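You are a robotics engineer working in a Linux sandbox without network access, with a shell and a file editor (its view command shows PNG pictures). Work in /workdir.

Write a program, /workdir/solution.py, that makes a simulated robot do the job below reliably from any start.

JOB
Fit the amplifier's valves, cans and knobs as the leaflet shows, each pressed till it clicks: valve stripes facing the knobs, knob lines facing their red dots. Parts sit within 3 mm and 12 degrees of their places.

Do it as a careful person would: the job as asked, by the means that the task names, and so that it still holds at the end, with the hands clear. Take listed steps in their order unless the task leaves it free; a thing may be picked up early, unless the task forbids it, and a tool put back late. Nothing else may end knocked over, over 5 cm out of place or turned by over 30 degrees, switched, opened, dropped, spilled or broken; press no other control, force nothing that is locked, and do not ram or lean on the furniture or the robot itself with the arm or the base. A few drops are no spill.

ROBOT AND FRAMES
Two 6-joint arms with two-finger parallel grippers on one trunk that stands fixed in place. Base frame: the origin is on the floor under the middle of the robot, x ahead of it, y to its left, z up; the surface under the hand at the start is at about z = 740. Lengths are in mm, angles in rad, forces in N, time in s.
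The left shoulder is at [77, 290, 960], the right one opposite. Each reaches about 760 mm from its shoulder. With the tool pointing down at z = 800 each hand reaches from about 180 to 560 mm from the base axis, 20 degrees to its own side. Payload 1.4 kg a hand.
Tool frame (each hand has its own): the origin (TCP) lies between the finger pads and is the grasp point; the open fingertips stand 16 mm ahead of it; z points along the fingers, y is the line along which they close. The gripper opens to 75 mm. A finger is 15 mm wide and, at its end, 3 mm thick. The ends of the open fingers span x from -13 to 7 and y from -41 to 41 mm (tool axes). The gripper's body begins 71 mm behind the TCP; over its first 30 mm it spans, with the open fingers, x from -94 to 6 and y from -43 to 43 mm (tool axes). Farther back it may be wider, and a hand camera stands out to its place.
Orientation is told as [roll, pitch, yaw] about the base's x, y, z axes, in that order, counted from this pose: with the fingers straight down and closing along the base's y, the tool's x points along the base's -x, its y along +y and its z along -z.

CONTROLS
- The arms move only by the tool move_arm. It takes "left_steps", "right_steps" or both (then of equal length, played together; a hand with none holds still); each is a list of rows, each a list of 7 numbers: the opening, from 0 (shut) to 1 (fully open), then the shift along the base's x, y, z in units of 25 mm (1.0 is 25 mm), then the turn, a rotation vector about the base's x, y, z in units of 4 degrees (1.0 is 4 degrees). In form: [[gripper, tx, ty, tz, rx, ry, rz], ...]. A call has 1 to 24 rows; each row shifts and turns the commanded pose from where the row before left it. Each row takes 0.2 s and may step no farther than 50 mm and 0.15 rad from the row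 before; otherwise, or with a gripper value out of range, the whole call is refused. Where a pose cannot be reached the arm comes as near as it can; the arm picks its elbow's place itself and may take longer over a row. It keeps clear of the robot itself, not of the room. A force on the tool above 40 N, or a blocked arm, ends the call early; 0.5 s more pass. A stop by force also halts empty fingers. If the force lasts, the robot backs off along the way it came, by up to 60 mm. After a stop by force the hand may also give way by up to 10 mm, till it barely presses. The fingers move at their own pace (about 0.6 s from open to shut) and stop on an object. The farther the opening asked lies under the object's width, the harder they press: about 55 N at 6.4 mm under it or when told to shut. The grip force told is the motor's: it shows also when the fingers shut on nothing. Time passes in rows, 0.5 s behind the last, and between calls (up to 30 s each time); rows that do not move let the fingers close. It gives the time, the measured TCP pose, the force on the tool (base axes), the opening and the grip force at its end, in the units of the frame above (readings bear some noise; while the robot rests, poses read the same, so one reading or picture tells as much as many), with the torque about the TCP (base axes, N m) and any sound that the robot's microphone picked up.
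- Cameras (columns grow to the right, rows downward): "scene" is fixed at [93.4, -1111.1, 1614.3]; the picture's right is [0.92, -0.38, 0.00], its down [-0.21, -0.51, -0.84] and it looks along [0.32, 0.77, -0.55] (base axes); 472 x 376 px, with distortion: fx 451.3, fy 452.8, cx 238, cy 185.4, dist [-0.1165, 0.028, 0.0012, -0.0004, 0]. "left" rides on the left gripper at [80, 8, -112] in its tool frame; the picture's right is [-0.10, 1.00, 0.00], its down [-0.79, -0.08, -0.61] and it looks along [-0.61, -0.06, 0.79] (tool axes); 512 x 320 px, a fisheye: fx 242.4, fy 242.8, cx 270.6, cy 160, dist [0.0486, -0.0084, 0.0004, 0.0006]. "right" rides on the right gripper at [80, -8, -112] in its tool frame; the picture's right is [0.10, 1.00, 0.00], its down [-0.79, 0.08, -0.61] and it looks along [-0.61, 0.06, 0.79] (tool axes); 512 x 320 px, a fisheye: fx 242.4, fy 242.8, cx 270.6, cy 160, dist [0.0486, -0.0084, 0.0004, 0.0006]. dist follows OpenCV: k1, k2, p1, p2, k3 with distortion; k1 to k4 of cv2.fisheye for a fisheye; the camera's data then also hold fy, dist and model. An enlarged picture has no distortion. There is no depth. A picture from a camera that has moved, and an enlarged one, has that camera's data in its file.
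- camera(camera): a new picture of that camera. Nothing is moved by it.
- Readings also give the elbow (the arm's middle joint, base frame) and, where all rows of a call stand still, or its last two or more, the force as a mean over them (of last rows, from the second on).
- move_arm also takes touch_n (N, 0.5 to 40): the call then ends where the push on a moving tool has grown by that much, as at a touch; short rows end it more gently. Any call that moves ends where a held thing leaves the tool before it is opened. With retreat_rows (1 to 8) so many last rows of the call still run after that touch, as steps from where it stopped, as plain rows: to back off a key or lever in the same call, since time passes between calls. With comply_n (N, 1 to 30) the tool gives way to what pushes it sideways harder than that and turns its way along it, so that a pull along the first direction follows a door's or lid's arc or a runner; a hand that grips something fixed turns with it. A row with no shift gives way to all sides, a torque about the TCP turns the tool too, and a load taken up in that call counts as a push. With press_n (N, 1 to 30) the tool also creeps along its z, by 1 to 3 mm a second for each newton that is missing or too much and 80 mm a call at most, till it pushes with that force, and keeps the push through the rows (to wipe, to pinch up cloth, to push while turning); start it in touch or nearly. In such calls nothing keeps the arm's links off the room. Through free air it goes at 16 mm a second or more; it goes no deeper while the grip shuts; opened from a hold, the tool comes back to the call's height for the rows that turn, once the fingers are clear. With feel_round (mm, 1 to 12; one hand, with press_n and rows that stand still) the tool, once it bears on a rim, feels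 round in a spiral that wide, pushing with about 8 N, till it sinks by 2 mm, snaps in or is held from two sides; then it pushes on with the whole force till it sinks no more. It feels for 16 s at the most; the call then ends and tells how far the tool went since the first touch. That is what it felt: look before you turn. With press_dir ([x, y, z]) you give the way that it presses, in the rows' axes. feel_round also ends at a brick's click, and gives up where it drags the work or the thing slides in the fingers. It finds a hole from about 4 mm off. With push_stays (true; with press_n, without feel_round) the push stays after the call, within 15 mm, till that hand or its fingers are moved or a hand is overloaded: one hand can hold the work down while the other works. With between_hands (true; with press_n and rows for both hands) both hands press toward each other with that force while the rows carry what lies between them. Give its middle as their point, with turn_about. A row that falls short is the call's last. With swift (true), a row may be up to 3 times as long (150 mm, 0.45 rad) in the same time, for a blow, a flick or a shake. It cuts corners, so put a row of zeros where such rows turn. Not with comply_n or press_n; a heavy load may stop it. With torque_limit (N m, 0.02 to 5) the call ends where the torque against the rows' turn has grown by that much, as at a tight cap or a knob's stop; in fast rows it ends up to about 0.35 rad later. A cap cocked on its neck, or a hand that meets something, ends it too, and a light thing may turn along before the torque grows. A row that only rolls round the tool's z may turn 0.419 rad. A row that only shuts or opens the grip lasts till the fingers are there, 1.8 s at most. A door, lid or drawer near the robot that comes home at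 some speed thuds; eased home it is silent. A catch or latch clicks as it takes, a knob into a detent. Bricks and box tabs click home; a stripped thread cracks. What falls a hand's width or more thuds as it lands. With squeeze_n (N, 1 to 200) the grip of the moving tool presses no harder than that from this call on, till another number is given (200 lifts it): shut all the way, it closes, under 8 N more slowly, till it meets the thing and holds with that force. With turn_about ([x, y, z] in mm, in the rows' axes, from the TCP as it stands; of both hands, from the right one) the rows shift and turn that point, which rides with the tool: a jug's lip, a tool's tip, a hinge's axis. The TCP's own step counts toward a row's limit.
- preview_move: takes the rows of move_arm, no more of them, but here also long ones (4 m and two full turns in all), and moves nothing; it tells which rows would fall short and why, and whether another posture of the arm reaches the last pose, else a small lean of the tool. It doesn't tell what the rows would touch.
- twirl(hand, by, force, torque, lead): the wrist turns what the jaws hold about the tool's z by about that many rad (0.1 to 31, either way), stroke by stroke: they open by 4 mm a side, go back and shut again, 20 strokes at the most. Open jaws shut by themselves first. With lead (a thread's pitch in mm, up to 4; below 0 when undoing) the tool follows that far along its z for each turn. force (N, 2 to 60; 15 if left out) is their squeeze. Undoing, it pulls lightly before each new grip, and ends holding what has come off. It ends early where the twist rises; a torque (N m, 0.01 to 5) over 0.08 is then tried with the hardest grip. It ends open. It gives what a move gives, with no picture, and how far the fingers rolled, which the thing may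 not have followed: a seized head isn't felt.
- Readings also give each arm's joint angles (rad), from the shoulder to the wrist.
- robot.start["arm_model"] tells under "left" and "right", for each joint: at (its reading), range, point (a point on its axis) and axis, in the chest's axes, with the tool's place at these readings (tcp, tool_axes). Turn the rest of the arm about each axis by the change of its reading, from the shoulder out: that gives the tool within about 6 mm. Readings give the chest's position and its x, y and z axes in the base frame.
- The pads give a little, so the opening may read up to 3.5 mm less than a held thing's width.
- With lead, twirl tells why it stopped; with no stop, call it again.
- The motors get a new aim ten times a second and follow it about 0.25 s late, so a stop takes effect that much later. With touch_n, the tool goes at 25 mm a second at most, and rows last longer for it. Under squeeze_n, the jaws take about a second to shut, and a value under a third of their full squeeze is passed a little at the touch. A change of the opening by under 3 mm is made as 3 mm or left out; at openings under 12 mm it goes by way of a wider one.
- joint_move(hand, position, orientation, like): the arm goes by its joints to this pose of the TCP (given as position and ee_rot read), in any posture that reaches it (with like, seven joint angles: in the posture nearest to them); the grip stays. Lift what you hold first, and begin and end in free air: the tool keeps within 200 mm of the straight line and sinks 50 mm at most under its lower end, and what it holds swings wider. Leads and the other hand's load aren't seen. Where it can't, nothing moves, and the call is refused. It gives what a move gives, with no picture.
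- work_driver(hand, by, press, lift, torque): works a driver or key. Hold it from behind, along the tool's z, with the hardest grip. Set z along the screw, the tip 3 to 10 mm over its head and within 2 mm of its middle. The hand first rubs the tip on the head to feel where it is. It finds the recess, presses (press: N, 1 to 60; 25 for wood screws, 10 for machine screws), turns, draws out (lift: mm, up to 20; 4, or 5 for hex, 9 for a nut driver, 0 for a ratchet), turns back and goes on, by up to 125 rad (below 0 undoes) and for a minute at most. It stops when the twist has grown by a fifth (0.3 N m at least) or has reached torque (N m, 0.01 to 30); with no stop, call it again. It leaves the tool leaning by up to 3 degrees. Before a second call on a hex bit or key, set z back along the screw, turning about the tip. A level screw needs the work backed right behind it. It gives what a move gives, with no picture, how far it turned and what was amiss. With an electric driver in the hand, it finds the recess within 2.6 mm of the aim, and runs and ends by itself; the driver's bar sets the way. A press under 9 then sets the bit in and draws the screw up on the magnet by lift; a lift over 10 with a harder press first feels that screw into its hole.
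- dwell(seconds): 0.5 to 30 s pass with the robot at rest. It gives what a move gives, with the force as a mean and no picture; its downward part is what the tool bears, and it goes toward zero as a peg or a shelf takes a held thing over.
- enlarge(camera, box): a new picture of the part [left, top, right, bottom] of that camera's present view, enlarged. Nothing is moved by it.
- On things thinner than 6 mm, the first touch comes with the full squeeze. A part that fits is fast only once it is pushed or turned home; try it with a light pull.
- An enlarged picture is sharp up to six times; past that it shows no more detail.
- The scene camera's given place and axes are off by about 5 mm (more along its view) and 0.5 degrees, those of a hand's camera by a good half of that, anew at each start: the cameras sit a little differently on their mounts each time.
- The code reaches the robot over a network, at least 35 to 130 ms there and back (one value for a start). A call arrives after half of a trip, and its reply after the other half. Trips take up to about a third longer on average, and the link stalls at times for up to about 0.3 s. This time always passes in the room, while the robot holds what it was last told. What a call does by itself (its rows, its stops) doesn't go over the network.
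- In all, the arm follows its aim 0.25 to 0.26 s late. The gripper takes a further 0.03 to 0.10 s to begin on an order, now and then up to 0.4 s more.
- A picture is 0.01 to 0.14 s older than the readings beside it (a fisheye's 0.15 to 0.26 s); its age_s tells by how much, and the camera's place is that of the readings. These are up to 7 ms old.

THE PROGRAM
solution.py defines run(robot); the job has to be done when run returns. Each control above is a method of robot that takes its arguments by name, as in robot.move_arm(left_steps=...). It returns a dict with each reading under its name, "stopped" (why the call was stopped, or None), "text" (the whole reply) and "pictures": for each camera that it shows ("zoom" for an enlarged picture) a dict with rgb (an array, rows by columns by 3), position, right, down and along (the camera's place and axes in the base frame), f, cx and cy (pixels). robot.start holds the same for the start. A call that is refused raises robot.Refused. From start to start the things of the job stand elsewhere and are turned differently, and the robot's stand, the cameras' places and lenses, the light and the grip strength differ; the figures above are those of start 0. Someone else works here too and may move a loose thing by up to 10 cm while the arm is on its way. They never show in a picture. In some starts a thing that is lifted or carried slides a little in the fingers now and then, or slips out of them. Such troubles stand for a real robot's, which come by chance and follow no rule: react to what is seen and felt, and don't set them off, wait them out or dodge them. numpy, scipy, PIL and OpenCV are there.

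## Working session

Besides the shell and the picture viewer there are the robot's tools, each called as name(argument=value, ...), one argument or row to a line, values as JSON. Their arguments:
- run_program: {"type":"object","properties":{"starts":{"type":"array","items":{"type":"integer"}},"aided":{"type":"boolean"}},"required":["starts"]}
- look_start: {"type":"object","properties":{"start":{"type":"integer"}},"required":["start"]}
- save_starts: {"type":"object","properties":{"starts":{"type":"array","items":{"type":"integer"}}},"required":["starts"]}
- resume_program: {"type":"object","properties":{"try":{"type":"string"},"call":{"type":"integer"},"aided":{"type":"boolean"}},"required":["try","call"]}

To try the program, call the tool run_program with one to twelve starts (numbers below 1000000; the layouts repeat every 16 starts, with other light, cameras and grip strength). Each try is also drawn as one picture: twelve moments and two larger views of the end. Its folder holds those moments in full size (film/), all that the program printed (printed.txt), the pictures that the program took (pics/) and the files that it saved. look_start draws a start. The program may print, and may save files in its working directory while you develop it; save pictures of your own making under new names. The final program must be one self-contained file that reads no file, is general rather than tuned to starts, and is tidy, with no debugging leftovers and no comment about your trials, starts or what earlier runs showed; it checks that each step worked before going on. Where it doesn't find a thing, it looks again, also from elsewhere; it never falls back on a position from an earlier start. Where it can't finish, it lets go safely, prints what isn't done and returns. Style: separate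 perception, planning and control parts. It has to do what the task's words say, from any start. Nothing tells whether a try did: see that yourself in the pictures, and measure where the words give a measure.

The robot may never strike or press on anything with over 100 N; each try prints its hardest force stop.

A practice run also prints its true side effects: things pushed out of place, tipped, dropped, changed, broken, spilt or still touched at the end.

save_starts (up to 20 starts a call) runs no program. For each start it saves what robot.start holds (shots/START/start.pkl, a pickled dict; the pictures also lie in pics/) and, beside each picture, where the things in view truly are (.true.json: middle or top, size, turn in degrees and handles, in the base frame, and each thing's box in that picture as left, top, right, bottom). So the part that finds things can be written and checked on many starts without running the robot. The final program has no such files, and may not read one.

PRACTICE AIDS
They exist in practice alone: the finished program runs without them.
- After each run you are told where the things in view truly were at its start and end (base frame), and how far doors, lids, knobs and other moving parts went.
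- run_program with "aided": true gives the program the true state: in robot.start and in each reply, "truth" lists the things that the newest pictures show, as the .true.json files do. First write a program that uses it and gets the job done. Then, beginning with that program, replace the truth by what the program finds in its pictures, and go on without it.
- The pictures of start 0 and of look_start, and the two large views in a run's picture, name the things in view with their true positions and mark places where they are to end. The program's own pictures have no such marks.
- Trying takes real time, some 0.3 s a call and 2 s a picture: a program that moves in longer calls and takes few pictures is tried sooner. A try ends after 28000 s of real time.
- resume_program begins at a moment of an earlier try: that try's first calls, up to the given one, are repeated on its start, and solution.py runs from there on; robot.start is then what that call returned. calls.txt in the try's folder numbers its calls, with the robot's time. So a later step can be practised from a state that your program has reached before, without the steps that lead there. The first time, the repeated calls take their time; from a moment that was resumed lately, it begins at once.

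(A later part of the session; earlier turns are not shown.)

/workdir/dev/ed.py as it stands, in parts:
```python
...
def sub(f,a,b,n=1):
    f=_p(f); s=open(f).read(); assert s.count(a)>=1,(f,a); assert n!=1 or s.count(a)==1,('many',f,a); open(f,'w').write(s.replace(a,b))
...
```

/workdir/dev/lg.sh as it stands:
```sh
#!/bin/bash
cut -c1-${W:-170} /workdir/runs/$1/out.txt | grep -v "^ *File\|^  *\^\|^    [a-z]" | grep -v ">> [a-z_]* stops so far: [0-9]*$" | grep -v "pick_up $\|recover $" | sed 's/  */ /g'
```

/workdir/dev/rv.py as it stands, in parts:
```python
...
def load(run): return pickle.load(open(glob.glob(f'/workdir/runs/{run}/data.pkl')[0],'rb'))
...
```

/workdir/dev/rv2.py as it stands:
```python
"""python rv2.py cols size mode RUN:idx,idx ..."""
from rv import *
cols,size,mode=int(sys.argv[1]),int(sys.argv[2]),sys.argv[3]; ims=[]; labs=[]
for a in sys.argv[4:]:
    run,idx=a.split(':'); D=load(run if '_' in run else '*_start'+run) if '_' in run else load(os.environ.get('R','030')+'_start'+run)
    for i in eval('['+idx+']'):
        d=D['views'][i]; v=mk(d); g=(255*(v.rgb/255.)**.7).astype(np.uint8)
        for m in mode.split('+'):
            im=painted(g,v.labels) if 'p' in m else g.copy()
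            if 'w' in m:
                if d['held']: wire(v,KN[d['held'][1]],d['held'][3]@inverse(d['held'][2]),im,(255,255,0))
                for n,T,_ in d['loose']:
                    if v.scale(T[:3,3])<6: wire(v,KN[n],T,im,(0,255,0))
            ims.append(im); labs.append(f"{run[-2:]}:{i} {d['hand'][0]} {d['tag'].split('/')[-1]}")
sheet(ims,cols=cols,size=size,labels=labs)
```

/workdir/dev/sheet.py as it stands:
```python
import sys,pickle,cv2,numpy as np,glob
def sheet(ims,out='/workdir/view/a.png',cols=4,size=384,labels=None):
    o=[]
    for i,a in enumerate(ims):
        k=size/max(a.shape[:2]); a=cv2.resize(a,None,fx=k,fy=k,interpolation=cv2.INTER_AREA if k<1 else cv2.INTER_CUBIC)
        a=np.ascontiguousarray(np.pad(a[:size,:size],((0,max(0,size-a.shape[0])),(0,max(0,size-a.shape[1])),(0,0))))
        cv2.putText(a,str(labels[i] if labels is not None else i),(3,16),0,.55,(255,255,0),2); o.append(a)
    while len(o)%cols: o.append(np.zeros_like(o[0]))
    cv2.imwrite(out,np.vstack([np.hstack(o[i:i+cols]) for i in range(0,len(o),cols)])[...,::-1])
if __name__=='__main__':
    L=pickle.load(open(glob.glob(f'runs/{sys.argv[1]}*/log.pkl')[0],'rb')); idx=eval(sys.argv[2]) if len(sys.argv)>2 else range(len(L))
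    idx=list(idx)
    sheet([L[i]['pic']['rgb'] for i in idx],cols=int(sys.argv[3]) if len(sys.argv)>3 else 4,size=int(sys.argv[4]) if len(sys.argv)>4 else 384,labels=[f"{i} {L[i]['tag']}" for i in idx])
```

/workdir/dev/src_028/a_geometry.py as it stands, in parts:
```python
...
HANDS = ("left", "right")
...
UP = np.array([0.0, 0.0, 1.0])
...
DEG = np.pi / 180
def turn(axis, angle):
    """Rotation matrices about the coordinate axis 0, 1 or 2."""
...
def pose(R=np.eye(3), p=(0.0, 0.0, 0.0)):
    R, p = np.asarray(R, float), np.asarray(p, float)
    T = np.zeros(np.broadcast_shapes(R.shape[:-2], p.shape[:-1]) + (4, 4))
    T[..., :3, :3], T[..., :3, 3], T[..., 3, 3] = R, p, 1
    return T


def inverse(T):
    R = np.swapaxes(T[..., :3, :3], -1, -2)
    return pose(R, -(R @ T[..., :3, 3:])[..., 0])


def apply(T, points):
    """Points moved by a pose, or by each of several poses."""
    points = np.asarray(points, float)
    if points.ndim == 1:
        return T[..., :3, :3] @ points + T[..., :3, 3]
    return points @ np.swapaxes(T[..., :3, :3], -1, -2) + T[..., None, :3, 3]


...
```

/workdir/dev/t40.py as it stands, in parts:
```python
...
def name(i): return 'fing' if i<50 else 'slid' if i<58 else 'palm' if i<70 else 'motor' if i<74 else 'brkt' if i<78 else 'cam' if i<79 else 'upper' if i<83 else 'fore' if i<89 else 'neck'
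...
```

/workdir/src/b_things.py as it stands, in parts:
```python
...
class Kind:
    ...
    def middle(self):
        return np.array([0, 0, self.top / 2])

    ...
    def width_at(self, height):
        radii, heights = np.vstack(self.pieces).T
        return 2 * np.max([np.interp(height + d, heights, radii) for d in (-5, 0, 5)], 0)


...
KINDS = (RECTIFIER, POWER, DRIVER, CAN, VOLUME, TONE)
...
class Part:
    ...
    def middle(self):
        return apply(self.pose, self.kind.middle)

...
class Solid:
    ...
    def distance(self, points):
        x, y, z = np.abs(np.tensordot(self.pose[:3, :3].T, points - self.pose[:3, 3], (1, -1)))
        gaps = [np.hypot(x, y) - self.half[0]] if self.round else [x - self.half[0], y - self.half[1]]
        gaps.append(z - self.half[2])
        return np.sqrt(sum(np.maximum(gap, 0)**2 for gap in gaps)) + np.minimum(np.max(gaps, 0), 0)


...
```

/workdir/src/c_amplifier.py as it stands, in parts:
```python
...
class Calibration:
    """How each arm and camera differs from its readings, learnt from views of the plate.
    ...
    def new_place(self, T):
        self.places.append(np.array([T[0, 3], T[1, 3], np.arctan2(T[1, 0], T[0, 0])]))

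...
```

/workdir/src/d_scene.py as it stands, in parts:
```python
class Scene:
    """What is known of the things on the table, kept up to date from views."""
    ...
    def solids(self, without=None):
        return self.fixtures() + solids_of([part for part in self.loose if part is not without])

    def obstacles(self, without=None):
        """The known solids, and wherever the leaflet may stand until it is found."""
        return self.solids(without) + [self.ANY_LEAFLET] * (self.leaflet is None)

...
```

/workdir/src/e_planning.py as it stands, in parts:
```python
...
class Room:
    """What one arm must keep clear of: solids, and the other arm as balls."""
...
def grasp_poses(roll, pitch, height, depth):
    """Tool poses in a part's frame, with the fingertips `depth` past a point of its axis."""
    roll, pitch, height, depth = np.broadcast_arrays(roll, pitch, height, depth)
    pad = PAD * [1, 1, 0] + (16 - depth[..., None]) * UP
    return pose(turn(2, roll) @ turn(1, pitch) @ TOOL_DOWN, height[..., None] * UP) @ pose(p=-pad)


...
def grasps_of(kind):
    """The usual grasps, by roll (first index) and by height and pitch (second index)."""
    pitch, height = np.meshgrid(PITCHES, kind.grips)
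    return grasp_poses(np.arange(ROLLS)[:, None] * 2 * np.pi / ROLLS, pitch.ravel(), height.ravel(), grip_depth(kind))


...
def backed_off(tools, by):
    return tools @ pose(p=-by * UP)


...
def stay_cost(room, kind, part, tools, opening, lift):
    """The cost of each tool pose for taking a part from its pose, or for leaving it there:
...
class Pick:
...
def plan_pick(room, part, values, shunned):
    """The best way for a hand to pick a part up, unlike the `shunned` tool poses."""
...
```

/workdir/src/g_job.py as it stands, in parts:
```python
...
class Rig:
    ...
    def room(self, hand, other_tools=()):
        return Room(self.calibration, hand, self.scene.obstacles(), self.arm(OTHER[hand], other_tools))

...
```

```bash
cd /workdir/dev; R=032 python rv2.py 4 380 nw 103:112,113,114,116 100:25,26,27,29 105:89,90,91,92; cd ..;  W=170 dev/lg.sh 032_start103 | grep -v "vs edges" | sed -n '/1027 #488 pick_up/,$p' | head -50 | cut -c1-170
```

```text
 1027 #488 pick_up TROUBLE the right hand cannot get at a screening can
 1031 #489 examine screening can right [542.8 -9.9 761.8]
 1049 #497 examine: v[142, 143, 144] [542.7 -9.9 761.1] err[ 0.8 -0.2 0.1] tilt 90/90 oriented True n=4
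 1060 #501 sight_in: v145 shift [ 0.3 0.8 -0.2] err[ 1.1 0.7 -0.1] tilt 90/90
 1075 #510 grip: width 44.1 miss [-3.6 0.4 -3.6]
 1077 #512 fit_held: v[(146, 'r7')] play 1 d[-10.9 -1.2 0.4 -9.1 4. ] score 0.85 sight 1.00 err[ 8. 4.1 -0.6] tilt 95/91
 1089 #518 fit_held: v[(147, 'r9'), (148, 'l0')] play 2 d[ 1.1 -0.4 -5.7 -0.4 7.6] score 0.75 sight 2.00 err[ 1.1 -0.5 -0. ] tilt 117/117
 1089 #518 inspect: oriented True 0.09
 1089 #518 plan_meeting: 4.8
 1089 #518 hand_over right
 1110 #527 fit_held: v[(149, 'r23'), (150, 'l4'), (151, 'l0')] play 3 d[ 0.1 3.9 -2.4 6.3 -1.5] score 0.83 sight 2.93 err[ 4. -2.1 -1.7] tilt 39/38
 1124 #534 hand_over: width 42.8
 1124 #535 fit_held: v[(152, 'l0')] play 1 d[-0.5 -2. 0.3 -2.1 -0.4] score 0.89 sight 0.99 err[ 2.4 -1.6 -1.5] tilt 39/38
 1124 #535 inspect: oriented True 0.09
 1124 #535 fit screening can left z [ 1.7 -5. -8.5] cost 1.3
 1138 #542 approach: anchor (154, 11)
 1138 #544 fit_held: v[(155, 'l12'), (156, 'r13')] play 3 d[-0.4 -0.9 1.4 -3.2 1.4] score 0.85 sight 1.99 err[ 0.1 -0.3 -0. ] tilt 3/3
 1151 #553 fit_held: v[(157, 'l4'), (158, 'r13')] play 1.5 d[-0.4 -0.7 0. 0.1 -0. ] score 0.94 sight 1.94 err[-0.5 0.1 -0.6] tilt 0/0
 1160 #558 let_in: True (14: z12.6 [-1.2 1.7]) (12: z10.9 [-0.1 1. ]) (12: z11.0 [0.4 0.7]) (3: z3.6 [0.3 1. ]) (0: z1.7 [0.9 1.3])
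 1164 #560 >> move_arm heard: snap
 1167 #560 push: 25N z 0.3 xy [474.3 106.6]
 1170 #562 examine volume knob right [634.3 -80.3 748. ]
 1191 #571 examine: v[159, 160, 161] [633.8 -80.3 749.4] err[0.8 0.6 0.4] tilt 0/0 roll -0 oriented True n=3
 1197 #574 sight_in: v162 shift [ 0.5 1. -2.5] err[ 1.4 1.6 -2. ] tilt 0/0 roll -0
 1210 #581 grip: width 32.5 miss [-1.5 -2.4 3.3]
 1212 #583 fit_held: v[(163, 'r0')] play 1 d[ 0.1 -0.3 0.6 0.2 0.2] score 0.49 sight 1.00 err[ 2.1 -0.2 -1. ] tilt 1/1 roll 1
 1225 #589 fit_held: v[(164, 'r17'), (165, 'l7')] play 2 d[-0.6 -0.4 -0.5 1.3 0.6] score 0.81 sight 2.00 err[ 1. -0.4 -0.7] tilt 25/24
 1225 #589 inspect: oriented True 1.00
 1225 #589 fit volume knob right z [ 6.2 3.9 -6.9] cost 3.1
 1239 #595 approach: anchor (167, 27)
 1239 #597 fit_held: v[(168, 'r15'), (169, 'l27')] play 3 d[ 0.7 0.3 1. -1.1 -0.7] score 0.68 sight 1.97 err[ 0.4 -0.3 -0.4] tilt 1/1 roll 1
 1245 #602 fit_held: v[(170, 'r16'), (171, 'l27')] play 1.5 d[-0.5 -0.4 0.4 -0.4 -0.1] score 0.76 sight 1.94 err[ 0.6 -0.1 -0.5] tilt 1/0 roll 2
 1254 #607 let_in: True (16: z14.0 [-2.3 -0. ]) (14: z13.0 [-1.7 -0.8]) (14: z12.8 [-0.5 0.1]) (5: z9.3 [1.4 0.6]) (0: z2.8 [ 0.1 -0.5])
 1258 #608 push: 25N z 1.3 xy [433.1 36.7]
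 1262 #609 push: 30N z 1.2 xy [433.4 36.6]
 1262 #610 >> move_arm stopped in row 10 (right hand): the arm was blocked; the commanded pose is now the measured one
 1266 #612 push: 34N z 1.0 xy [432.4 38.1]
 1270 #614 press_on_top volume knob
 1270 #614 plan_top_press: left 1.1 z [-0.5 -3.4 -9.4] at [437.8 45.3 831.9]
 1270 #614 plan_top_press: right 1.3 z [-0.1 3.4 -9.4] at [437.4 36.2 831.9]
 1294 #625 push: 28N z 36.2 xy [437.9 45.2]
 1294 #626 >> move_arm heard: snap
 1297 #626 push: 34N z 34.7 xy [438. 45.7]
 1299 #627 examine tone knob right [ 402.7 -163.9 749.2]
 1319 #635 examine: v[173, 174, 175] [ 399.2 -164.3 750.3] err[ 1.3 -1.5 1.3] tilt 0/0 roll -1 oriented True n=2
 1325 #638 sight_in: v176 shift [-0.5 0. -0.7] err[ 0.8 -1.4 0.6] tilt 0/0 roll -1
 1334 #643 grip: width 23.9 miss [0.1 0.9 0.6]
 1336 #645 fit_held: v[(177, 'r0')] play 1 d[ 0.2 0.1 -0.5 0.2 -0.2] score 0.96 sight 1.00 err[ 1.1 -2.6 1.4] tilt 1/1 roll -2
 1336 #645 inspect: oriented True 1.00
 1336 #645 fit tone knob right z [ 0. -0. -10.] cost 1.9
```

View /workdir/view/a.png

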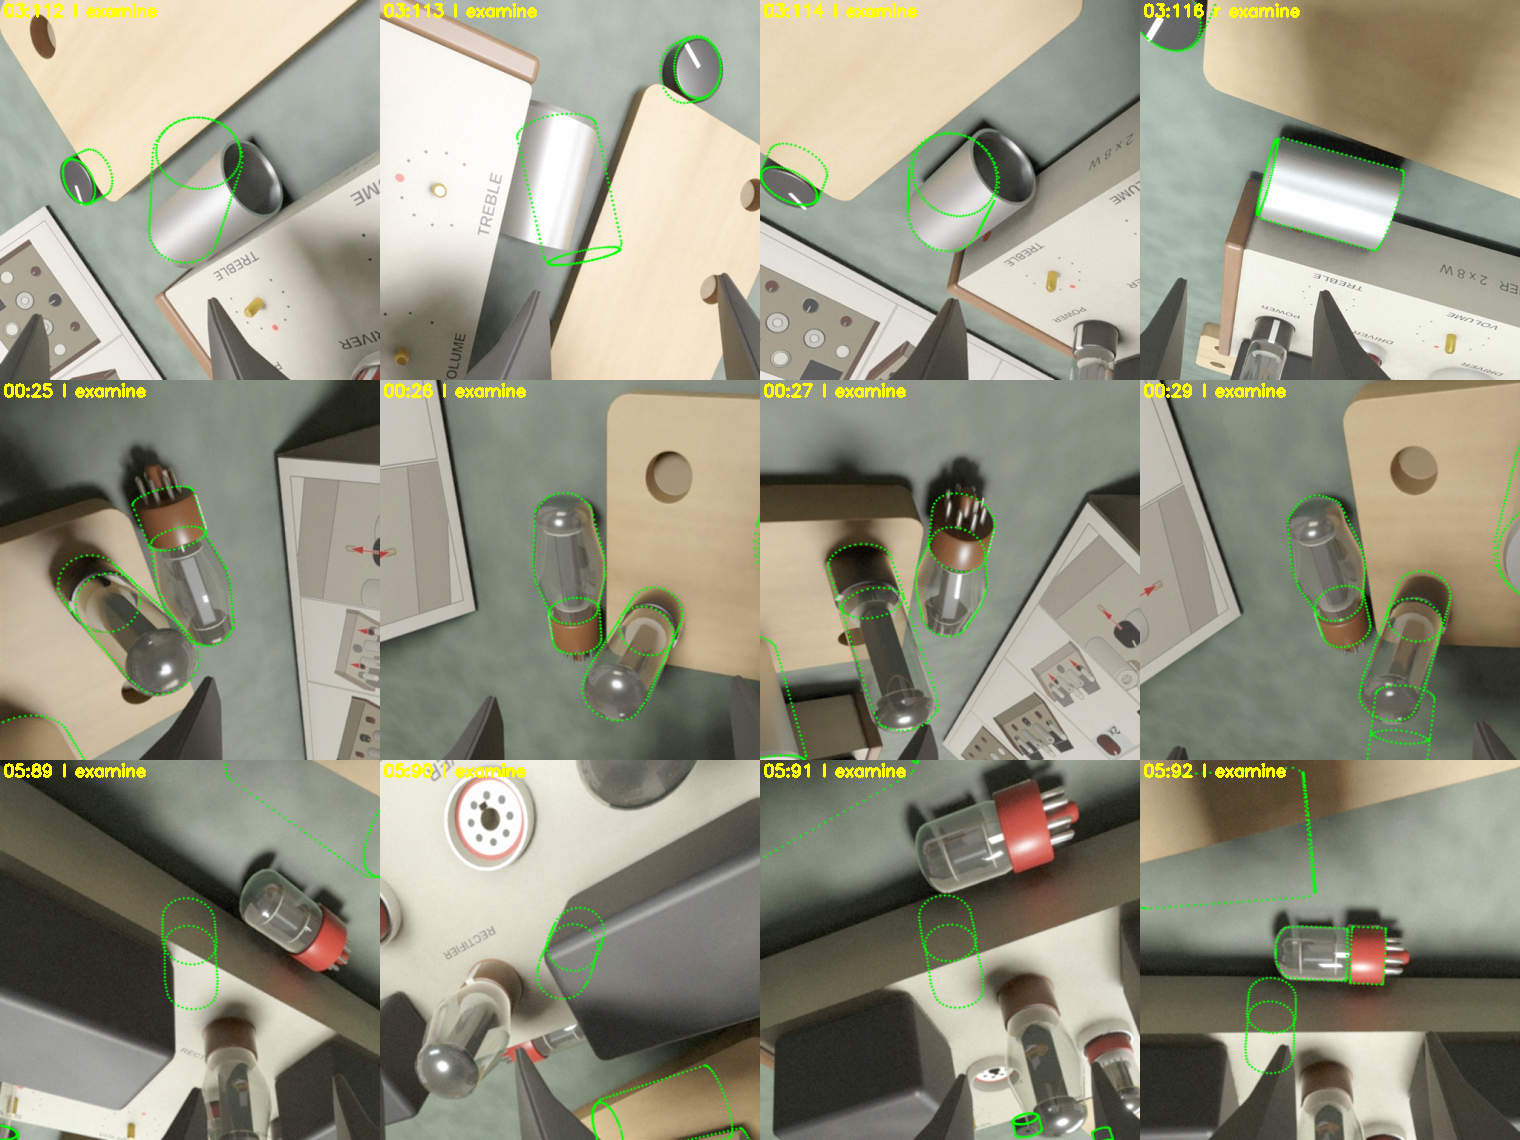

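```bash
cd /workdir/dev; cat rv.py | head -60; python - <<'E'
from rv import *
for r,i in (('032_start103',113),('032_start94',139),('032_start94',119),('032_start105',92)):
    D=load(r); 
    a=[t for d in D['views'] for t in (d['truth'] or []) if t['name']=='valve amplifier'][0]
    if i==113: print(a)
    A=pose(turn(2,a['yaw']*DEG),(*a['centre'][:2],795))
    for t in D['views'][i]['truth']:
        if t['tilt']>60: print(r,t['name'],apply(inverse(A),np.array(t['centre'],float)),t['size'])
L=pickle.load(open('layouts.pkl','rb')); print(type(L), L[7].keys() if isinstance(L[7],dict) else L[7])
E
sed -n 1,164p ../src/a_geometry.py | grep -n "def \|^[A-Z_]* =" 
```

```text
"""python dev/rv.py RUN "idx" [cols size mode]"""
import os; os.environ['OMP_NUM_THREADS']=os.environ['OPENBLAS_NUM_THREADS']='1'
from lib import *
from t26 import painted
import glob
KN={k.name:k for k in KINDS}; seg=Segmenter(); ZC={'rect':35,'powe':36,'driv':23,'scre':34.5,'volu':9,'tone':9}
def load(run): return pickle.load(open(glob.glob(f'/workdir/runs/{run}/data.pkl')[0],'rb'))
def mk(d,labels=True):
    v=View(dict(rgb=np.ascontiguousarray(cv2.imdecode(d['jpg'],1)[...,::-1]),f=d['f'],cx=d['centre'][0],cy=d['centre'][1]),d['camera']); v.balls=d['balls']; v.hand=d['hand']; v.on_plate=d['on_plate']; v.dots=d.get('dots',12*v.on_plate); v.q,v.lag=d['q'],d['lag']; v.d=d
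    if labels: v.labels=seg(v.rgb,d['scale'])
    return v
def wire(v,kind,T,im,col):
    for cloud,label,side in outlines_of(kind):
        if side==0 or label==TOP:
            P,N=hull_points(v,T,cloud,2.5 if side==0 else 1.5)
            for p in v.project(apply(T,P)): cv2.circle(im,tuple(int(a*16) for a in np.clip(p,-999,999)),16,col,-1,cv2.LINE_AA,4)
if __name__=='__main__':
    D=load(sys.argv[1]); idx=list(eval(sys.argv[2])); mode=sys.argv[5] if len(sys.argv)>5 else 'p'; ims=[]
    for i in idx:
        d=D['views'][i]; v=mk(d); g=(255*(v.rgb/255.)**.7).astype(np.uint8); im=painted(g,v.labels) if 'p' in mode else g
        if 'w' in mode:
            if d['held']: wire(v,KN[d['held'][1]],d['held'][3]@inverse(d['held'][2]),im,(255,255,0))
            for n,T,_ in d['loose']:
                if v.scale(T[:3,3])<6: wire(v,KN[n],T,im,(0,255,0))
        ims.append(im)
    sheet(ims,cols=int(sys.argv[3]) if len(sys.argv)>3 else 4,size=int(sys.argv[4]) if len(sys.argv)>4 else 384,labels=[f"{i} {D['views'][i]['hand'][0]} {D['views'][i]['tag'].split('/')[-1]}" for i in idx])
{'name': 'valve amplifier', 'centre': [443.0, 106.0, 796.0], 'size': [304.0, 202.0, 113.0], 'yaw': 3.0, 'tilt': 0, 'foot_top_z': [740.0, 853.0]}
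032_start103 screening can [ 102.73 -122.54  -34.  ] [44.0, 44.0, 69.0]
032_start103 tone knob [-49.67 236.92 -46.  ] [25.0, 25.0, 18.0]
032_start94 screening can [174.  50. -21.] [44.0, 44.0, 69.0]
032_start94 tone knob [388. -68. -43.] [25.0, 25.0, 18.0]
032_start94 screening can [173.  55. -16.] [44.0, 44.0, 69.0]
032_start94 tone knob [388. -68. -43.] [25.0, 25.0, 18.0]
032_start105 driver valve [  9.96 121.35 -40.  ] [30.0, 30.0, 74.0]
032_start105 screening can [-46.72 246.82 -15.  ] [44.0, 44.0, 69.0]
032_start105 screening can [ 251.03 -149.36  -33.  ] [44.0, 44.0, 69.0]
032_start105 volume knob [ -59.79 -234.46  -46.  ] [34.0, 34.0, 18.0]
<class 'dict'> dict_keys(['amp', 'boards', 'leaf', 'parts'])
5:HANDS = ("left", "right")
6:SIDE = {"left": 1.0, "right": -1.0}
7:OTHER = {"left": "right", "right": "left"}
8:SHOULDERS = {hand: np.array([60, 300 * side, 960]) for hand, side in SIDE.items()}
9:UP = np.array([0.0, 0.0, 1.0])
10:TOOL_DOWN = np.diag([-1.0, 1.0, -1.0])
11:FULL_OPENING = 75.0
12:PAD = np.array([1.0, 0.0, 6.0])  # the point of the tool frame midway between the pads' middles
13:JOINT_LOW = np.array([-2.583, -1.536, 0.035, -1.536, 0.035, -2.059])
14:JOINT_HIGH = np.array([3.019, 2.059, 3.054, 1.536, 3.107, 2.059])
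15:JOINT_STIFFNESS = np.array([80.0, 80.0, 80.0, 10.0, 10.0, 10.0])  # N m / rad
16:DEG = np.pi / 180
19:def turn(axis, angle):
31:def rotation(vector):
35:def rotation_vector(R):
39:def pose(R=np.eye(3), p=(0.0, 0.0, 0.0)):
46:def inverse(T):
51:def apply(T, points):
59:def shifted(T, by):
63:def nudged(T, x):
68:def difference(A, B):
74:def distance(A, B):
80:def straight(A, B, step, step_turn=0.1):
88:def unit(v):
92:def wrapped(angle):
96:def along_axis(axis, origin, toward=(1.0, 0.01, 0.02)):
103:def arm_chain(hand, q):
123:def forward(hand, q):
127:def backward(hand, T):
151:def sag(hand, q):
158:def camera_mount(hand):
```

```bash
cd /workdir/dev; python - <<'E'
import pickle
L=pickle.load(open('layouts.pkl','rb')); print({k:(v if k!='parts' else [(p[0],type(p[1]),len(p)) for p in v]) for k,v in L[7].items()})
E
cat lib.py ed.py; sed -n 1,60p ../src/c_amplifier.py | grep -n "def \|class "; grep -n "class Calibration" -A75 ../src/c_amplifier.py | grep -v '^\S*\s*$' | head -100
```

```text
{'amp': array([[ 9.98629535e-01, -5.23359562e-02,  0.00000000e+00,
         4.43000000e+02],
       [ 5.23359562e-02,  9.98629535e-01,  0.00000000e+00,
         1.06000000e+02],
       [ 0.00000000e+00,  0.00000000e+00,  1.00000000e+00,
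         7.95000000e+02],
       [ 0.00000000e+00,  0.00000000e+00,  0.00000000e+00,
         1.00000000e+00]]), 'boards': [array([[-3.48994967e-02,  9.99390827e-01,  0.00000000e+00,
         5.25000000e+02],
       [-9.99390827e-01, -3.48994967e-02,  0.00000000e+00,
        -1.14000000e+02],
       [ 0.00000000e+00,  0.00000000e+00,  1.00000000e+00,
         7.58000000e+02],
       [ 0.00000000e+00,  0.00000000e+00,  0.00000000e+00,
         1.00000000e+00]]), array([[-3.48994967e-02,  9.99390827e-01,  0.00000000e+00,
         5.21000000e+02],
       [-9.99390827e-01, -3.48994967e-02,  0.00000000e+00,
         3.51000000e+02],
       [ 0.00000000e+00,  0.00000000e+00,  1.00000000e+00,
         7.58000000e+02],
       [ 0.00000000e+00,  0.00000000e+00,  0.00000000e+00,
         1.00000000e+00]])], 'leaf': array([[-3.48994967e-02,  9.99390827e-01,  0.00000000e+00,
         8.14000000e+02],
       [-9.99390827e-01, -3.48994967e-02,  0.00000000e+00,
         1.15000000e+02],
       [ 0.00000000e+00,  0.00000000e+00,  1.00000000e+00,
         7.40000000e+02],
       [ 0.00000000e+00,  0.00000000e+00,  0.00000000e+00,
         1.00000000e+00]]), 'parts': [('rectifier valve', <class 'numpy.ndarray'>, 2), ('power valve', <class 'numpy.ndarray'>, 2), ('power valve', <class 'numpy.ndarray'>, 2), ('driver valve', <class 'numpy.ndarray'>, 2), ('driver valve', <class 'numpy.ndarray'>, 2), ('screening can', <class 'numpy.ndarray'>, 2), ('screening can', <class 'numpy.ndarray'>, 2), ('tone knob', <class 'numpy.ndarray'>, 2), ('volume knob', <class 'numpy.ndarray'>, 2), ('tone knob', <class 'numpy.ndarray'>, 2)]}
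"""loads src/*.py into one namespace"""
import glob as _g, pickle, sys, time, os, json
for _f in sorted(_g.glob(''+os.environ.get('SRC','/workdir/src')+'/*.py')):
    exec(compile(open(_f).read(),_f,'exec'),globals())
np.set_printoptions(precision=2,suppress=True,linewidth=170)
sys.path.insert(0,'/workdir/dev')
from sheet import sheet
def campose(p):
    R=np.array([p['right'],p['down'],p['along']]).T; u,_,v=np.linalg.svd(R); return pose(u@v,p['position'])
def rtcp(r,h): return pose(Rotation.from_euler('xyz',r[h+'_ee_rot']).as_matrix()@TOOL_DOWN,r[h+'_position'])
def old_q(e):
    h=e['hand']; q=backward(h,campose(e['pic'])@inverse(camera_mount(h)))[0]; return q,backward(h,e['cmd'])[0]-q
def old_cal(L,verbose=False):
    cal=Calibration()
    for e in L:
        if e['tag']!='amp': continue
        h=e['hand']; q,lag=old_q(e); v=View(e['pic'],cal.tool(h,q,lag)@cal.mount(h)); t=time.time(); fix=None; how='t'
        if len(cal.sightings[h])>=3: fix=track_plate(v,inverse(cal.amplifier)@v.camera,cal.spread(h))
        if fix is None: fix=search_plate(v,cal.spread(h)); how='s'
        if fix is None: print('no fix'); continue
        if not cal.places: cal.new_place(v.camera@inverse(fix.camera))
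        d=distance(cal.amplifier@fix.camera,v.camera); cal.add(h,q,lag,fix); t1=time.time(); cal.solve()
        if verbose: print(f"{h[0]}{how} {len(fix.dots)} {d[0]:.1f}mm {d[1]/DEG:.2f}d {t1-t:.1f}+{time.time()-t1:.1f}s",end=' | ')
    return cal
def old_view(cal,e):
    h=e['hand']; q,lag=old_q(e); return View(e['pic'],cal.tool(h,q,lag)@cal.mount(h))
def _p(f): return f if '/' in f else '/workdir/src/'+f+'.py'
def sub(f,a,b,n=1):
    f=_p(f); s=open(f).read(); assert s.count(a)>=1,(f,a); assert n!=1 or s.count(a)==1,('many',f,a); open(f,'w').write(s.replace(a,b))
def between(f,a,b,new):
    f=_p(f); s=open(f).read(); i=s.index(a); j=s.index(b,i+1) if b else len(s); open(f,'w').write(s[:i]+new+s[j:])
5:class View:
8:    def __init__(self, picture, camera):
19:    def move_to(self, camera):
24:    def chance(self, label, pixels):
29:    def scale(self, points):
33:    def project(self, points, camera=None):
38:    def inside(self, pixels, border=1):
41:    def rays(self, pixels):
46:def sample(image, pixels, mode=cv2.INTER_LINEAR):
55:def plane_grid(xs, ys, z=0.0):
60:def parabola_peak(before, at, after):
204:class Calibration:
205-    """How each arm and camera differs from its readings, learnt from views of the plate.
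207-    An arm's terms: joint offsets, base shift and turn, camera shift and turn, and the play of its first joint.
208-    """
209-    EXPECTED = np.concatenate([np.array([0, 0.2, 0, 0, 0, 0]) * DEG, [0, 0, -1.7], np.array([0, -0.97, 0]) * DEG,
210-                               [0, 0, 1.2], np.array([0, 0, 0, -0.12]) * DEG])
211-    SPREAD = np.concatenate([np.array([0.5, 0.3, 0.35, 2.6, 2.0, 2.6]) * DEG, [7, 4, 2], np.array([0.15, 0.35, 0.3]) * DEG,
212-                             [2, 2.3, 3.2], np.array([0.22, 0.22, 0.22, 0.04]) * DEG])
213-    SCATTER = np.array([0.35, 0.35, 0.3, 0.07 * DEG, 0.07 * DEG, 0.07 * DEG])
215-    def __init__(self):
216-        self.terms = {hand: self.EXPECTED.copy() for hand in HANDS}
217-        self.sightings = {hand: [] for hand in HANDS}
218-        self.places = []
220-    @property
221-    def amplifier(self):
222-        return self.amplifier_pose(self.places[-1])
224-    @staticmethod
225-    def amplifier_pose(place):
226-        return pose(turn(2, place[..., 2]), place * [1, 1, 0] + PLATE_Z * UP)
228-    def base(self, hand, terms):
229-        R = rotation(terms[9:12])
230-        return pose(R, SHOULDERS[hand] - R @ SHOULDERS[hand] + terms[6:9])
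232-    def joint_error(self, hand, q, lag=0.0, terms=None):
233-        terms = self.terms[hand] if terms is None else terms
234-        return terms[:6] + sag(hand, q) + terms[18] * np.tanh(lag / (0.12 * DEG)) * np.eye(6)[0]
236-    def tool(self, hand, q, lag=0.0, terms=None):
237-        """The tool's true pose at the joint readings q."""
238-        terms = self.terms[hand] if terms is None else terms
239-        return self.base(hand, terms) @ forward(hand, q + self.joint_error(hand, q, lag, terms))
241-    def mount(self, hand, terms=None):
242-        return nudged(camera_mount(hand), (self.terms[hand] if terms is None else terms)[12:18])
244-    def camera(self, view):
245-        """A view's camera pose by the readings that came with it."""
246-        return self.tool(view.hand, view.q, view.lag) @ self.mount(view.hand)
248-    def joints(self, hand, T):
249-        """The joint readings that put the tool truly at T, and their margin to the limits."""
250-        true, margin = backward(hand, inverse(self.base(hand, self.terms[hand])) @ T)
251-        q = true - self.joint_error(hand, true)
252-        return q, np.minimum(np.minimum(q - JOINT_LOW, JOINT_HIGH - q).min(-1), margin + 0.02)
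254-    def spread(self, hand):
255-        """How far a camera may be from where this calibration expects it."""
256-        if len(self.sightings[hand]) < 3:
257-            return np.array([15, 15, 15, 4 * DEG, 4 * DEG, 4 * DEG])
258-        return self.SCATTER * (6 if len(self.sightings[hand]) < 6 else 2)
260-    def new_place(self, T):
261-        self.places.append(np.array([T[0, 3], T[1, 3], np.arctan2(T[1, 0], T[0, 0])]))
263-    def add(self, hand, q, lag, fix):
264-        covariance = np.linalg.inv(fix.information + 1e-6 * np.eye(6)) + np.diag(self.SCATTER**2)
265-        weight = np.linalg.cholesky(np.linalg.inv(covariance)).T
266-        self.sightings[hand].append((q, lag, fix.camera, weight, len(self.places) - 1))
268-    def solve(self):
269-        data = {hand: [np.array(column) for column in zip(*self.sightings[hand][:8] + self.sightings[hand][8:][-50:])]
270-                for hand in HANDS}
271-        count = len(self.EXPECTED)
272-        seen_at = [sighting[-1] for hand in HANDS for sighting in self.sightings[hand]]
273-        settled = np.repeat(np.where(np.bincount(seen_at, minlength=len(self.places)) > 12, 100, 1e-3), 3)
275-        def unpack(x):
276-            terms = self.EXPECTED + x[:2 * count].reshape(2, count) * self.SPREAD
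277-            return dict(zip(HANDS, terms)), x[2 * count:].reshape(-1, 3) * [1, 1, 0.01]
279-        def misses(x):
```

```bash
cd /workdir/dev; cp -r ../src ../src_032; cat > t74.py <<'E'
"""pick planner on parts that lie against things"""
from lib import *
KN={k.name:k for k in KINDS}; L=pickle.load(open('layouts.pkl','rb'))
def scene_for(l,kind):
    S=Scene.__new__(Scene); S.calibration=Calibration(); S.calibration.new_place(L[l]['amp']); S.boards=L[l]['boards']; S.leaflet=L[l]['leaf']
    k=KINDS.index(kind); S.fitted=[(a,p) for a in KINDS[:k] for p in a.places]; S.loose=[Part(KN[n],T) for n,T in L[l]['parts'] if KINDS.index(KN[n])>k]
    return S
def lying(kind,S,rng,where):
    r=kind.width/2; sol=S.solids()
    for _ in range(500):
        if where=='plate':
            A=S.calibration.amplifier; p=apply(A,np.array([rng.uniform(-140,140),rng.uniform(-95,95),r])); yaw=rng.uniform(0,7)
        else:
            A,hx,hy=(S.calibration.amplifier,152,101) if where=='amp' else (S.boards[rng.integers(2)],65,100)
            s=rng.choice((-1,1))
            if rng.uniform()<hx/(hx+hy): p=np.array([rng.uniform(-hx,hx),s*(hy+r+.3),0]); yaw=0
            else: p=np.array([s*(hx+r+.3),rng.uniform(-hy,hy),0]); yaw=np.pi/2
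            p=apply(A,p); p[2]=740+r; yaw+=np.arctan2(A[1,0],A[0,0])+np.pi*rng.integers(2)
        T=pose(turn(2,yaw)@turn(1,np.pi/2)@turn(2,rng.uniform(0,7)),p)@pose(p=-kind.middle)
        core=apply(T,np.linspace(-8*kind.is_valve+r*.6,kind.top-r*.6,6)[:,None]*UP)
        if min(s.distance(core).min() for s in sol)>r-.6: return T
def plan_pinch(room,part,shunned,rise,margins=(4,7)):
    kind,best=part.kind,Pick(np.inf)
    up=np.arctan2(part.pose[2,1],part.pose[2,0])
    roll,pitch=(a.ravel()*DEG for a in np.meshgrid(np.arange(-50,51,5),np.arange(45,136,15)))
    for height,margin in itertools.product(kind.grips,margins):
        radius=kind.width_at(height)/2; opening=2*radius*np.cos(rise*DEG)+margin
        grasps=grasp_poses(up+roll,pitch,np.array(height),np.array(-radius*np.sin(rise*DEG)))
        tools=part.pose@grasps
        cost=stay_cost(room,kind,part.pose,tools,opening,30)
        k=np.argmin(cost)
        if cost[k]<best.cost: best=Pick(cost[k],room.hand,np.array([backed_off(tools[k],45),tools[k]]),opening,grasps[k]); best.info=(round(roll[k]/DEG),round(pitch[k]/DEG),height,margin)
    return best
if __name__=='__main__':
    rng=np.random.default_rng(int(sys.argv[1])); _sw=sweep_ways
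    for n in range(int(sys.argv[2])):
        kind=KINDS[rng.integers(4)]; l=rng.integers(16); where=rng.choice(('amp','amp','board','plate')); S=scene_for(l,kind); T=lying(kind,S,rng,where)
        if T is None: continue
        part=Part(kind,T); rooms={h:Room(S.calibration,h,S.obstacles()) for h in HANDS}
        values={h:np.zeros(grasps_of(kind).shape[:2]) for h in HANDS}; out=[]
        for sc in (1e9,3.0):
            SWEEP_COST=sc; out.append(min(plan_pick(rooms[h],part,values[h],[]).cost for h in HANDS))
            if out[0]<5: break
        if out[0]<5: print(where,kind.name[:4],l,'easy',round(out[0],1)); continue
        ps=[min((plan_pinch(rooms[h],part,[],rise) for h in HANDS),key=lambda p:p.cost) for rise in (-10,0,12,24,36)]
        print(where,kind.name[:4],l,part.middle.round(),'usual %.1f sweep %.1f'%tuple(out),'pinch',' '.join('%.1f'%p.cost for p in ps),getattr(ps[1],'info',None),flush=True)
E
OMP_NUM_THREADS=1 OPENBLAS_NUM_THREADS=1 timeout 500 python t74.py 0 90 > t74.log; grep -c easy t74.log; grep -v easy t74.log | sort
```

```text
46
amp driv 10 [559.  98. 755.] usual inf sweep inf pinch inf 9.5 6.4 5.8 3.3 (45, 60, 9, 4)
amp driv 13 [261.  12. 755.] usual inf sweep inf pinch inf inf inf inf 12.8 None
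amp driv 15 [523. -69. 755.] usual inf sweep inf pinch inf inf inf inf inf None
amp driv 3 [564. -84. 755.] usual 7.5 sweep 7.5 pinch 2.7 2.2 1.8 1.7 1.5 (-30, 75, 9, 7)
amp driv 5 [377. -91. 755.] usual inf sweep inf pinch inf inf inf inf inf None
amp driv 9 [ 470. -148.  755.] usual inf sweep inf pinch inf inf inf inf inf None
amp powe 1 [410. -59. 755.] usual inf sweep inf pinch 9.4 6.2 2.8 1.5 1.3 (-45, 105, 34, 4)
amp powe 2 [607. -34. 755.] usual inf sweep inf pinch inf inf inf inf inf None
amp powe 8 [442. 152. 755.] usual inf sweep inf pinch 9.9 6.8 2.9 1.5 1.3 (50, 75, 62, 4)
amp rect 10 [ 431. -105.  760.] usual 12.9 sweep 12.9 pinch 8.2 4.9 1.8 1.1 0.9 (-40, 75, 10, 7)
amp rect 12 [467. 152. 760.] usual 17.5 sweep 17.5 pinch inf inf inf inf inf None
amp rect 12 [505. -92. 760.] usual 13.9 sweep 13.9 pinch inf inf inf inf inf None
amp rect 12 [693.  74. 760.] usual inf sweep inf pinch inf inf inf inf inf None
amp rect 13 [585. -90. 760.] usual inf sweep inf pinch inf inf inf inf inf None
amp rect 14 [646.  37. 760.] usual inf sweep inf pinch inf inf inf inf inf None
amp rect 14 [646. 142. 760.] usual inf sweep inf pinch inf inf inf inf inf None
amp rect 15 [559. -69. 760.] usual inf sweep inf pinch 12.7 8.3 5.4 2.1 1.7 (-40, 75, 47, 4)
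amp rect 15 [605. 180. 760.] usual 14.2 sweep 14.2 pinch inf inf inf inf inf None
amp rect 6 [583.  85. 760.] usual inf sweep inf pinch inf inf 10.8 5.5 2.4 None
amp rect 8 [580. -83. 760.] usual 11.0 sweep 11.0 pinch 9.3 8.6 6.7 3.3 1.8 (-40, 60, 10, 4)
amp scre 1 [399.  11. 762.] usual 10.7 sweep 10.7 pinch 6.8 2.7 1.2 1.0 0.9 (45, 90, 55, 4)
amp scre 1 [467. 182. 762.] usual inf sweep inf pinch inf inf inf inf inf None
amp scre 14 [402. 104. 762.] usual 10.6 sweep 10.6 pinch 6.8 2.7 1.2 0.8 0.8 (-45, 90, 12, 4)
amp scre 14 [648.  21. 762.] usual inf sweep inf pinch inf inf inf inf inf None
amp scre 15 [485. 168. 762.] usual 10.7 sweep 10.7 pinch inf inf inf inf inf None
amp scre 15 [668.  24. 762.] usual inf sweep inf pinch inf inf inf inf inf None
amp scre 2 [ 564. -129.  762.] usual 11.1 sweep 11.1 pinch 11.1 6.8 3.4 2.1 1.4 (-40, 75, 12, 4)
amp scre 5 [318.  -4. 762.] usual 13.7 sweep 13.7 pinch inf inf 6.8 3.8 1.7 None
amp scre 6 [ 646. -124.  762.] usual inf sweep inf pinch inf inf inf inf inf None
amp scre 7 [268. 122. 762.] usual inf sweep inf pinch inf inf inf 6.2 3.3 None
amp scre 7 [299. 222. 762.] usual 7.6 sweep 7.6 pinch inf inf inf inf inf None
amp scre 8 [478. 160. 762.] usual 10.7 sweep 10.7 pinch 6.9 2.7 1.2 0.9 0.8 (45, 90, 55, 4)
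amp scre 9 [492.  93. 762.] usual 11.1 sweep 11.1 pinch inf inf inf inf inf None
board driv 14 [641. 367. 755.] usual 13.8 sweep 13.8 pinch inf inf inf inf 8.6 None
board driv 4 [ 638. -225.  755.] usual 8.7 sweep 8.7 pinch inf inf inf 11.4 5.4 None
board powe 10 [ 493. -149.  755.] usual 9.3 sweep 9.3 pinch inf 7.9 4.4 2.0 1.5 (15, 60, 62, 7)
board powe 4 [ 638. -254.  755.] usual 7.0 sweep 7.0 pinch inf inf inf 11.4 5.3 None
board powe 7 [492. 271. 755.] usual 5.3 sweep 5.3 pinch inf inf inf inf inf None
board rect 0 [645. 226. 760.] usual 5.6 sweep 5.6 pinch 14.5 12.5 11.1 5.3 1.6 (-20, 90, 10, 4)
board rect 11 [582. 135. 760.] usual inf sweep inf pinch 14.4 inf 14.3 8.3 6.4 None
board rect 12 [670. 294. 760.] usual inf sweep inf pinch inf inf inf inf 9.9 None
board scre 0 [647. 160. 762.] usual inf sweep inf pinch inf inf 9.4 2.0 1.2 None
board scre 15 [608. -88. 762.] usual 10.4 sweep 10.4 pinch inf inf inf inf inf None
board scre 4 [538. 183. 762.] usual 7.1 sweep 7.1 pinch inf inf inf inf inf None
```

```bash
cd /workdir/dev; python - <<'E'
from ed import *
sub('./t74.py',"roll,pitch=(a.ravel()*DEG for a in np.meshgrid(np.arange(-50,51,5),np.arange(45,136,15)))","roll,pitch=(a.ravel()*DEG for a in np.meshgrid(np.arange(-50,51,5),np.r_[45:136:15,-135:-44:15])); roll=roll+np.pi*(pitch<0)")
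E
OMP_NUM_THREADS=1 OPENBLAS_NUM_THREADS=1 timeout 570 python t74.py 0 90 > t74.log; grep -c easy t74.log; grep -v easy t74.log | sort | cut -c1-100
```

```text
46
amp driv 10 [559.  98. 755.] usual inf sweep inf pinch inf 9.5 6.4 5.8 3.3 (45, 60, 9, 4)
amp driv 13 [261.  12. 755.] usual inf sweep inf pinch inf inf inf 11.4 9.4 None
amp driv 15 [523. -69. 755.] usual inf sweep inf pinch inf inf inf inf inf None
amp driv 3 [564. -84. 755.] usual 7.5 sweep 7.5 pinch 2.7 2.2 1.8 1.7 1.5 (-30, 75, 9, 7)
amp driv 5 [377. -91. 755.] usual inf sweep inf pinch 6.7 3.7 1.8 1.1 0.9 (225, -90, 29, 4)
amp driv 9 [ 470. -148.  755.] usual inf sweep inf pinch 6.8 3.7 1.8 1.1 1.0 (225, -90, 29, 4)
amp powe 1 [410. -59. 755.] usual inf sweep inf pinch 8.2 4.8 2.1 1.2 0.9 (135, -90, 34, 4)
amp powe 2 [607. -34. 755.] usual inf sweep inf pinch inf inf inf inf inf None
amp powe 8 [442. 152. 755.] usual inf sweep inf pinch 9.9 6.8 2.9 1.5 1.3 (50, 75, 62, 4)
amp rect 10 [ 431. -105.  760.] usual 12.9 sweep 12.9 pinch 8.2 4.9 1.8 1.1 0.9 (-40, 75, 10, 7)
amp rect 12 [467. 152. 760.] usual 17.5 sweep 17.5 pinch 3.4 1.9 1.3 1.2 1.3 (130, -105, 10, 7)
amp rect 12 [505. -92. 760.] usual 13.9 sweep 13.9 pinch 3.5 1.9 1.3 1.2 1.0 (230, -105, 10, 7)
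amp rect 12 [693.  74. 760.] usual inf sweep inf pinch inf inf inf inf inf None
amp rect 13 [585. -90. 760.] usual inf sweep inf pinch inf inf inf inf inf None
amp rect 14 [646.  37. 760.] usual inf sweep inf pinch inf inf inf inf inf None
amp rect 14 [646. 142. 760.] usual inf sweep inf pinch inf inf inf inf inf None
amp rect 15 [559. -69. 760.] usual inf sweep inf pinch 12.7 8.3 5.4 2.1 1.7 (-40, 75, 47, 4)
amp rect 15 [605. 180. 760.] usual 14.2 sweep 14.2 pinch 5.4 2.3 1.5 1.3 1.4 (135, -105, 10, 7)
amp rect 6 [583.  85. 760.] usual inf sweep inf pinch inf inf 10.8 5.5 2.4 None
amp rect 8 [580. -83. 760.] usual 11.0 sweep 11.0 pinch 9.3 8.6 6.7 3.3 1.8 (-40, 60, 10, 4)
amp scre 1 [399.  11. 762.] usual 10.7 sweep 10.7 pinch 6.8 2.7 1.2 0.9 0.8 (45, 90, 55, 4)
amp scre 1 [467. 182. 762.] usual inf sweep inf pinch inf inf 10.9 4.5 1.3 None
amp scre 14 [402. 104. 762.] usual 10.6 sweep 10.6 pinch 6.8 2.7 1.2 0.8 0.8 (-45, 90, 12, 4)
amp scre 14 [648.  21. 762.] usual inf sweep inf pinch inf inf inf inf inf None
amp scre 15 [485. 168. 762.] usual 10.7 sweep 10.7 pinch 6.9 2.7 1.2 0.9 0.8 (135, -90, 12, 4)
amp scre 15 [668.  24. 762.] usual inf sweep inf pinch inf inf inf inf inf None
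amp scre 2 [ 564. -129.  762.] usual 11.1 sweep 11.1 pinch 11.1 6.8 3.4 2.1 1.4 (-40, 75, 12, 4)
amp scre 5 [318.  -4. 762.] usual 13.7 sweep 13.7 pinch inf inf 6.8 3.1 1.7 None
amp scre 6 [ 646. -124.  762.] usual inf sweep inf pinch inf inf inf inf inf None
amp scre 7 [268. 122. 762.] usual inf sweep inf pinch inf inf inf 6.2 3.3 None
amp scre 7 [299. 222. 762.] usual 7.6 sweep 7.6 pinch 3.9 1.9 1.0 0.8 0.8 (135, -90, 12, 7)
amp scre 8 [478. 160. 762.] usual 10.7 sweep 10.7 pinch 6.9 2.7 1.2 0.9 0.8 (45, 90, 55, 4)
amp scre 9 [492.  93. 762.] usual 11.1 sweep 11.1 pinch 7.0 2.9 1.3 1.0 1.0 (135, -90, 12, 4)
board driv 14 [641. 367. 755.] usual 13.8 sweep 13.8 pinch inf inf inf 12.2 6.1 None
board driv 4 [ 638. -225.  755.] usual 8.7 sweep 8.7 pinch inf inf inf 11.4 5.4 None
board powe 10 [ 493. -149.  755.] usual 9.3 sweep 9.3 pinch inf 7.9 4.4 2.0 1.5 (15, 60, 62, 7)
board powe 4 [ 638. -254.  755.] usual 7.0 sweep 7.0 pinch inf inf inf 11.4 5.3 None
board powe 7 [492. 271. 755.] usual 5.3 sweep 5.3 pinch inf inf 6.2 2.1 1.6 None
board rect 0 [645. 226. 760.] usual 5.6 sweep 5.6 pinch 14.5 11.3 11.1 4.3 1.5 (160, -90, 10, 4)
board rect 11 [582. 135. 760.] usual inf sweep inf pinch 14.4 inf 14.3 8.3 6.4 None
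board rect 12 [670. 294. 760.] usual inf sweep inf pinch inf inf inf 10.5 4.4 None
board scre 0 [647. 160. 762.] usual inf sweep inf pinch inf inf 9.4 2.0 1.2 None
board scre 15 [608. -88. 762.] usual 10.4 sweep 10.4 pinch inf 5.5 2.5 1.6 2.2 (180, -120, 12, 7)
board scre 4 [538. 183. 762.] usual 7.1 sweep 7.1 pinch 10.9 5.1 1.5 1.1 1.1 (175, -90, 12, 7)
```

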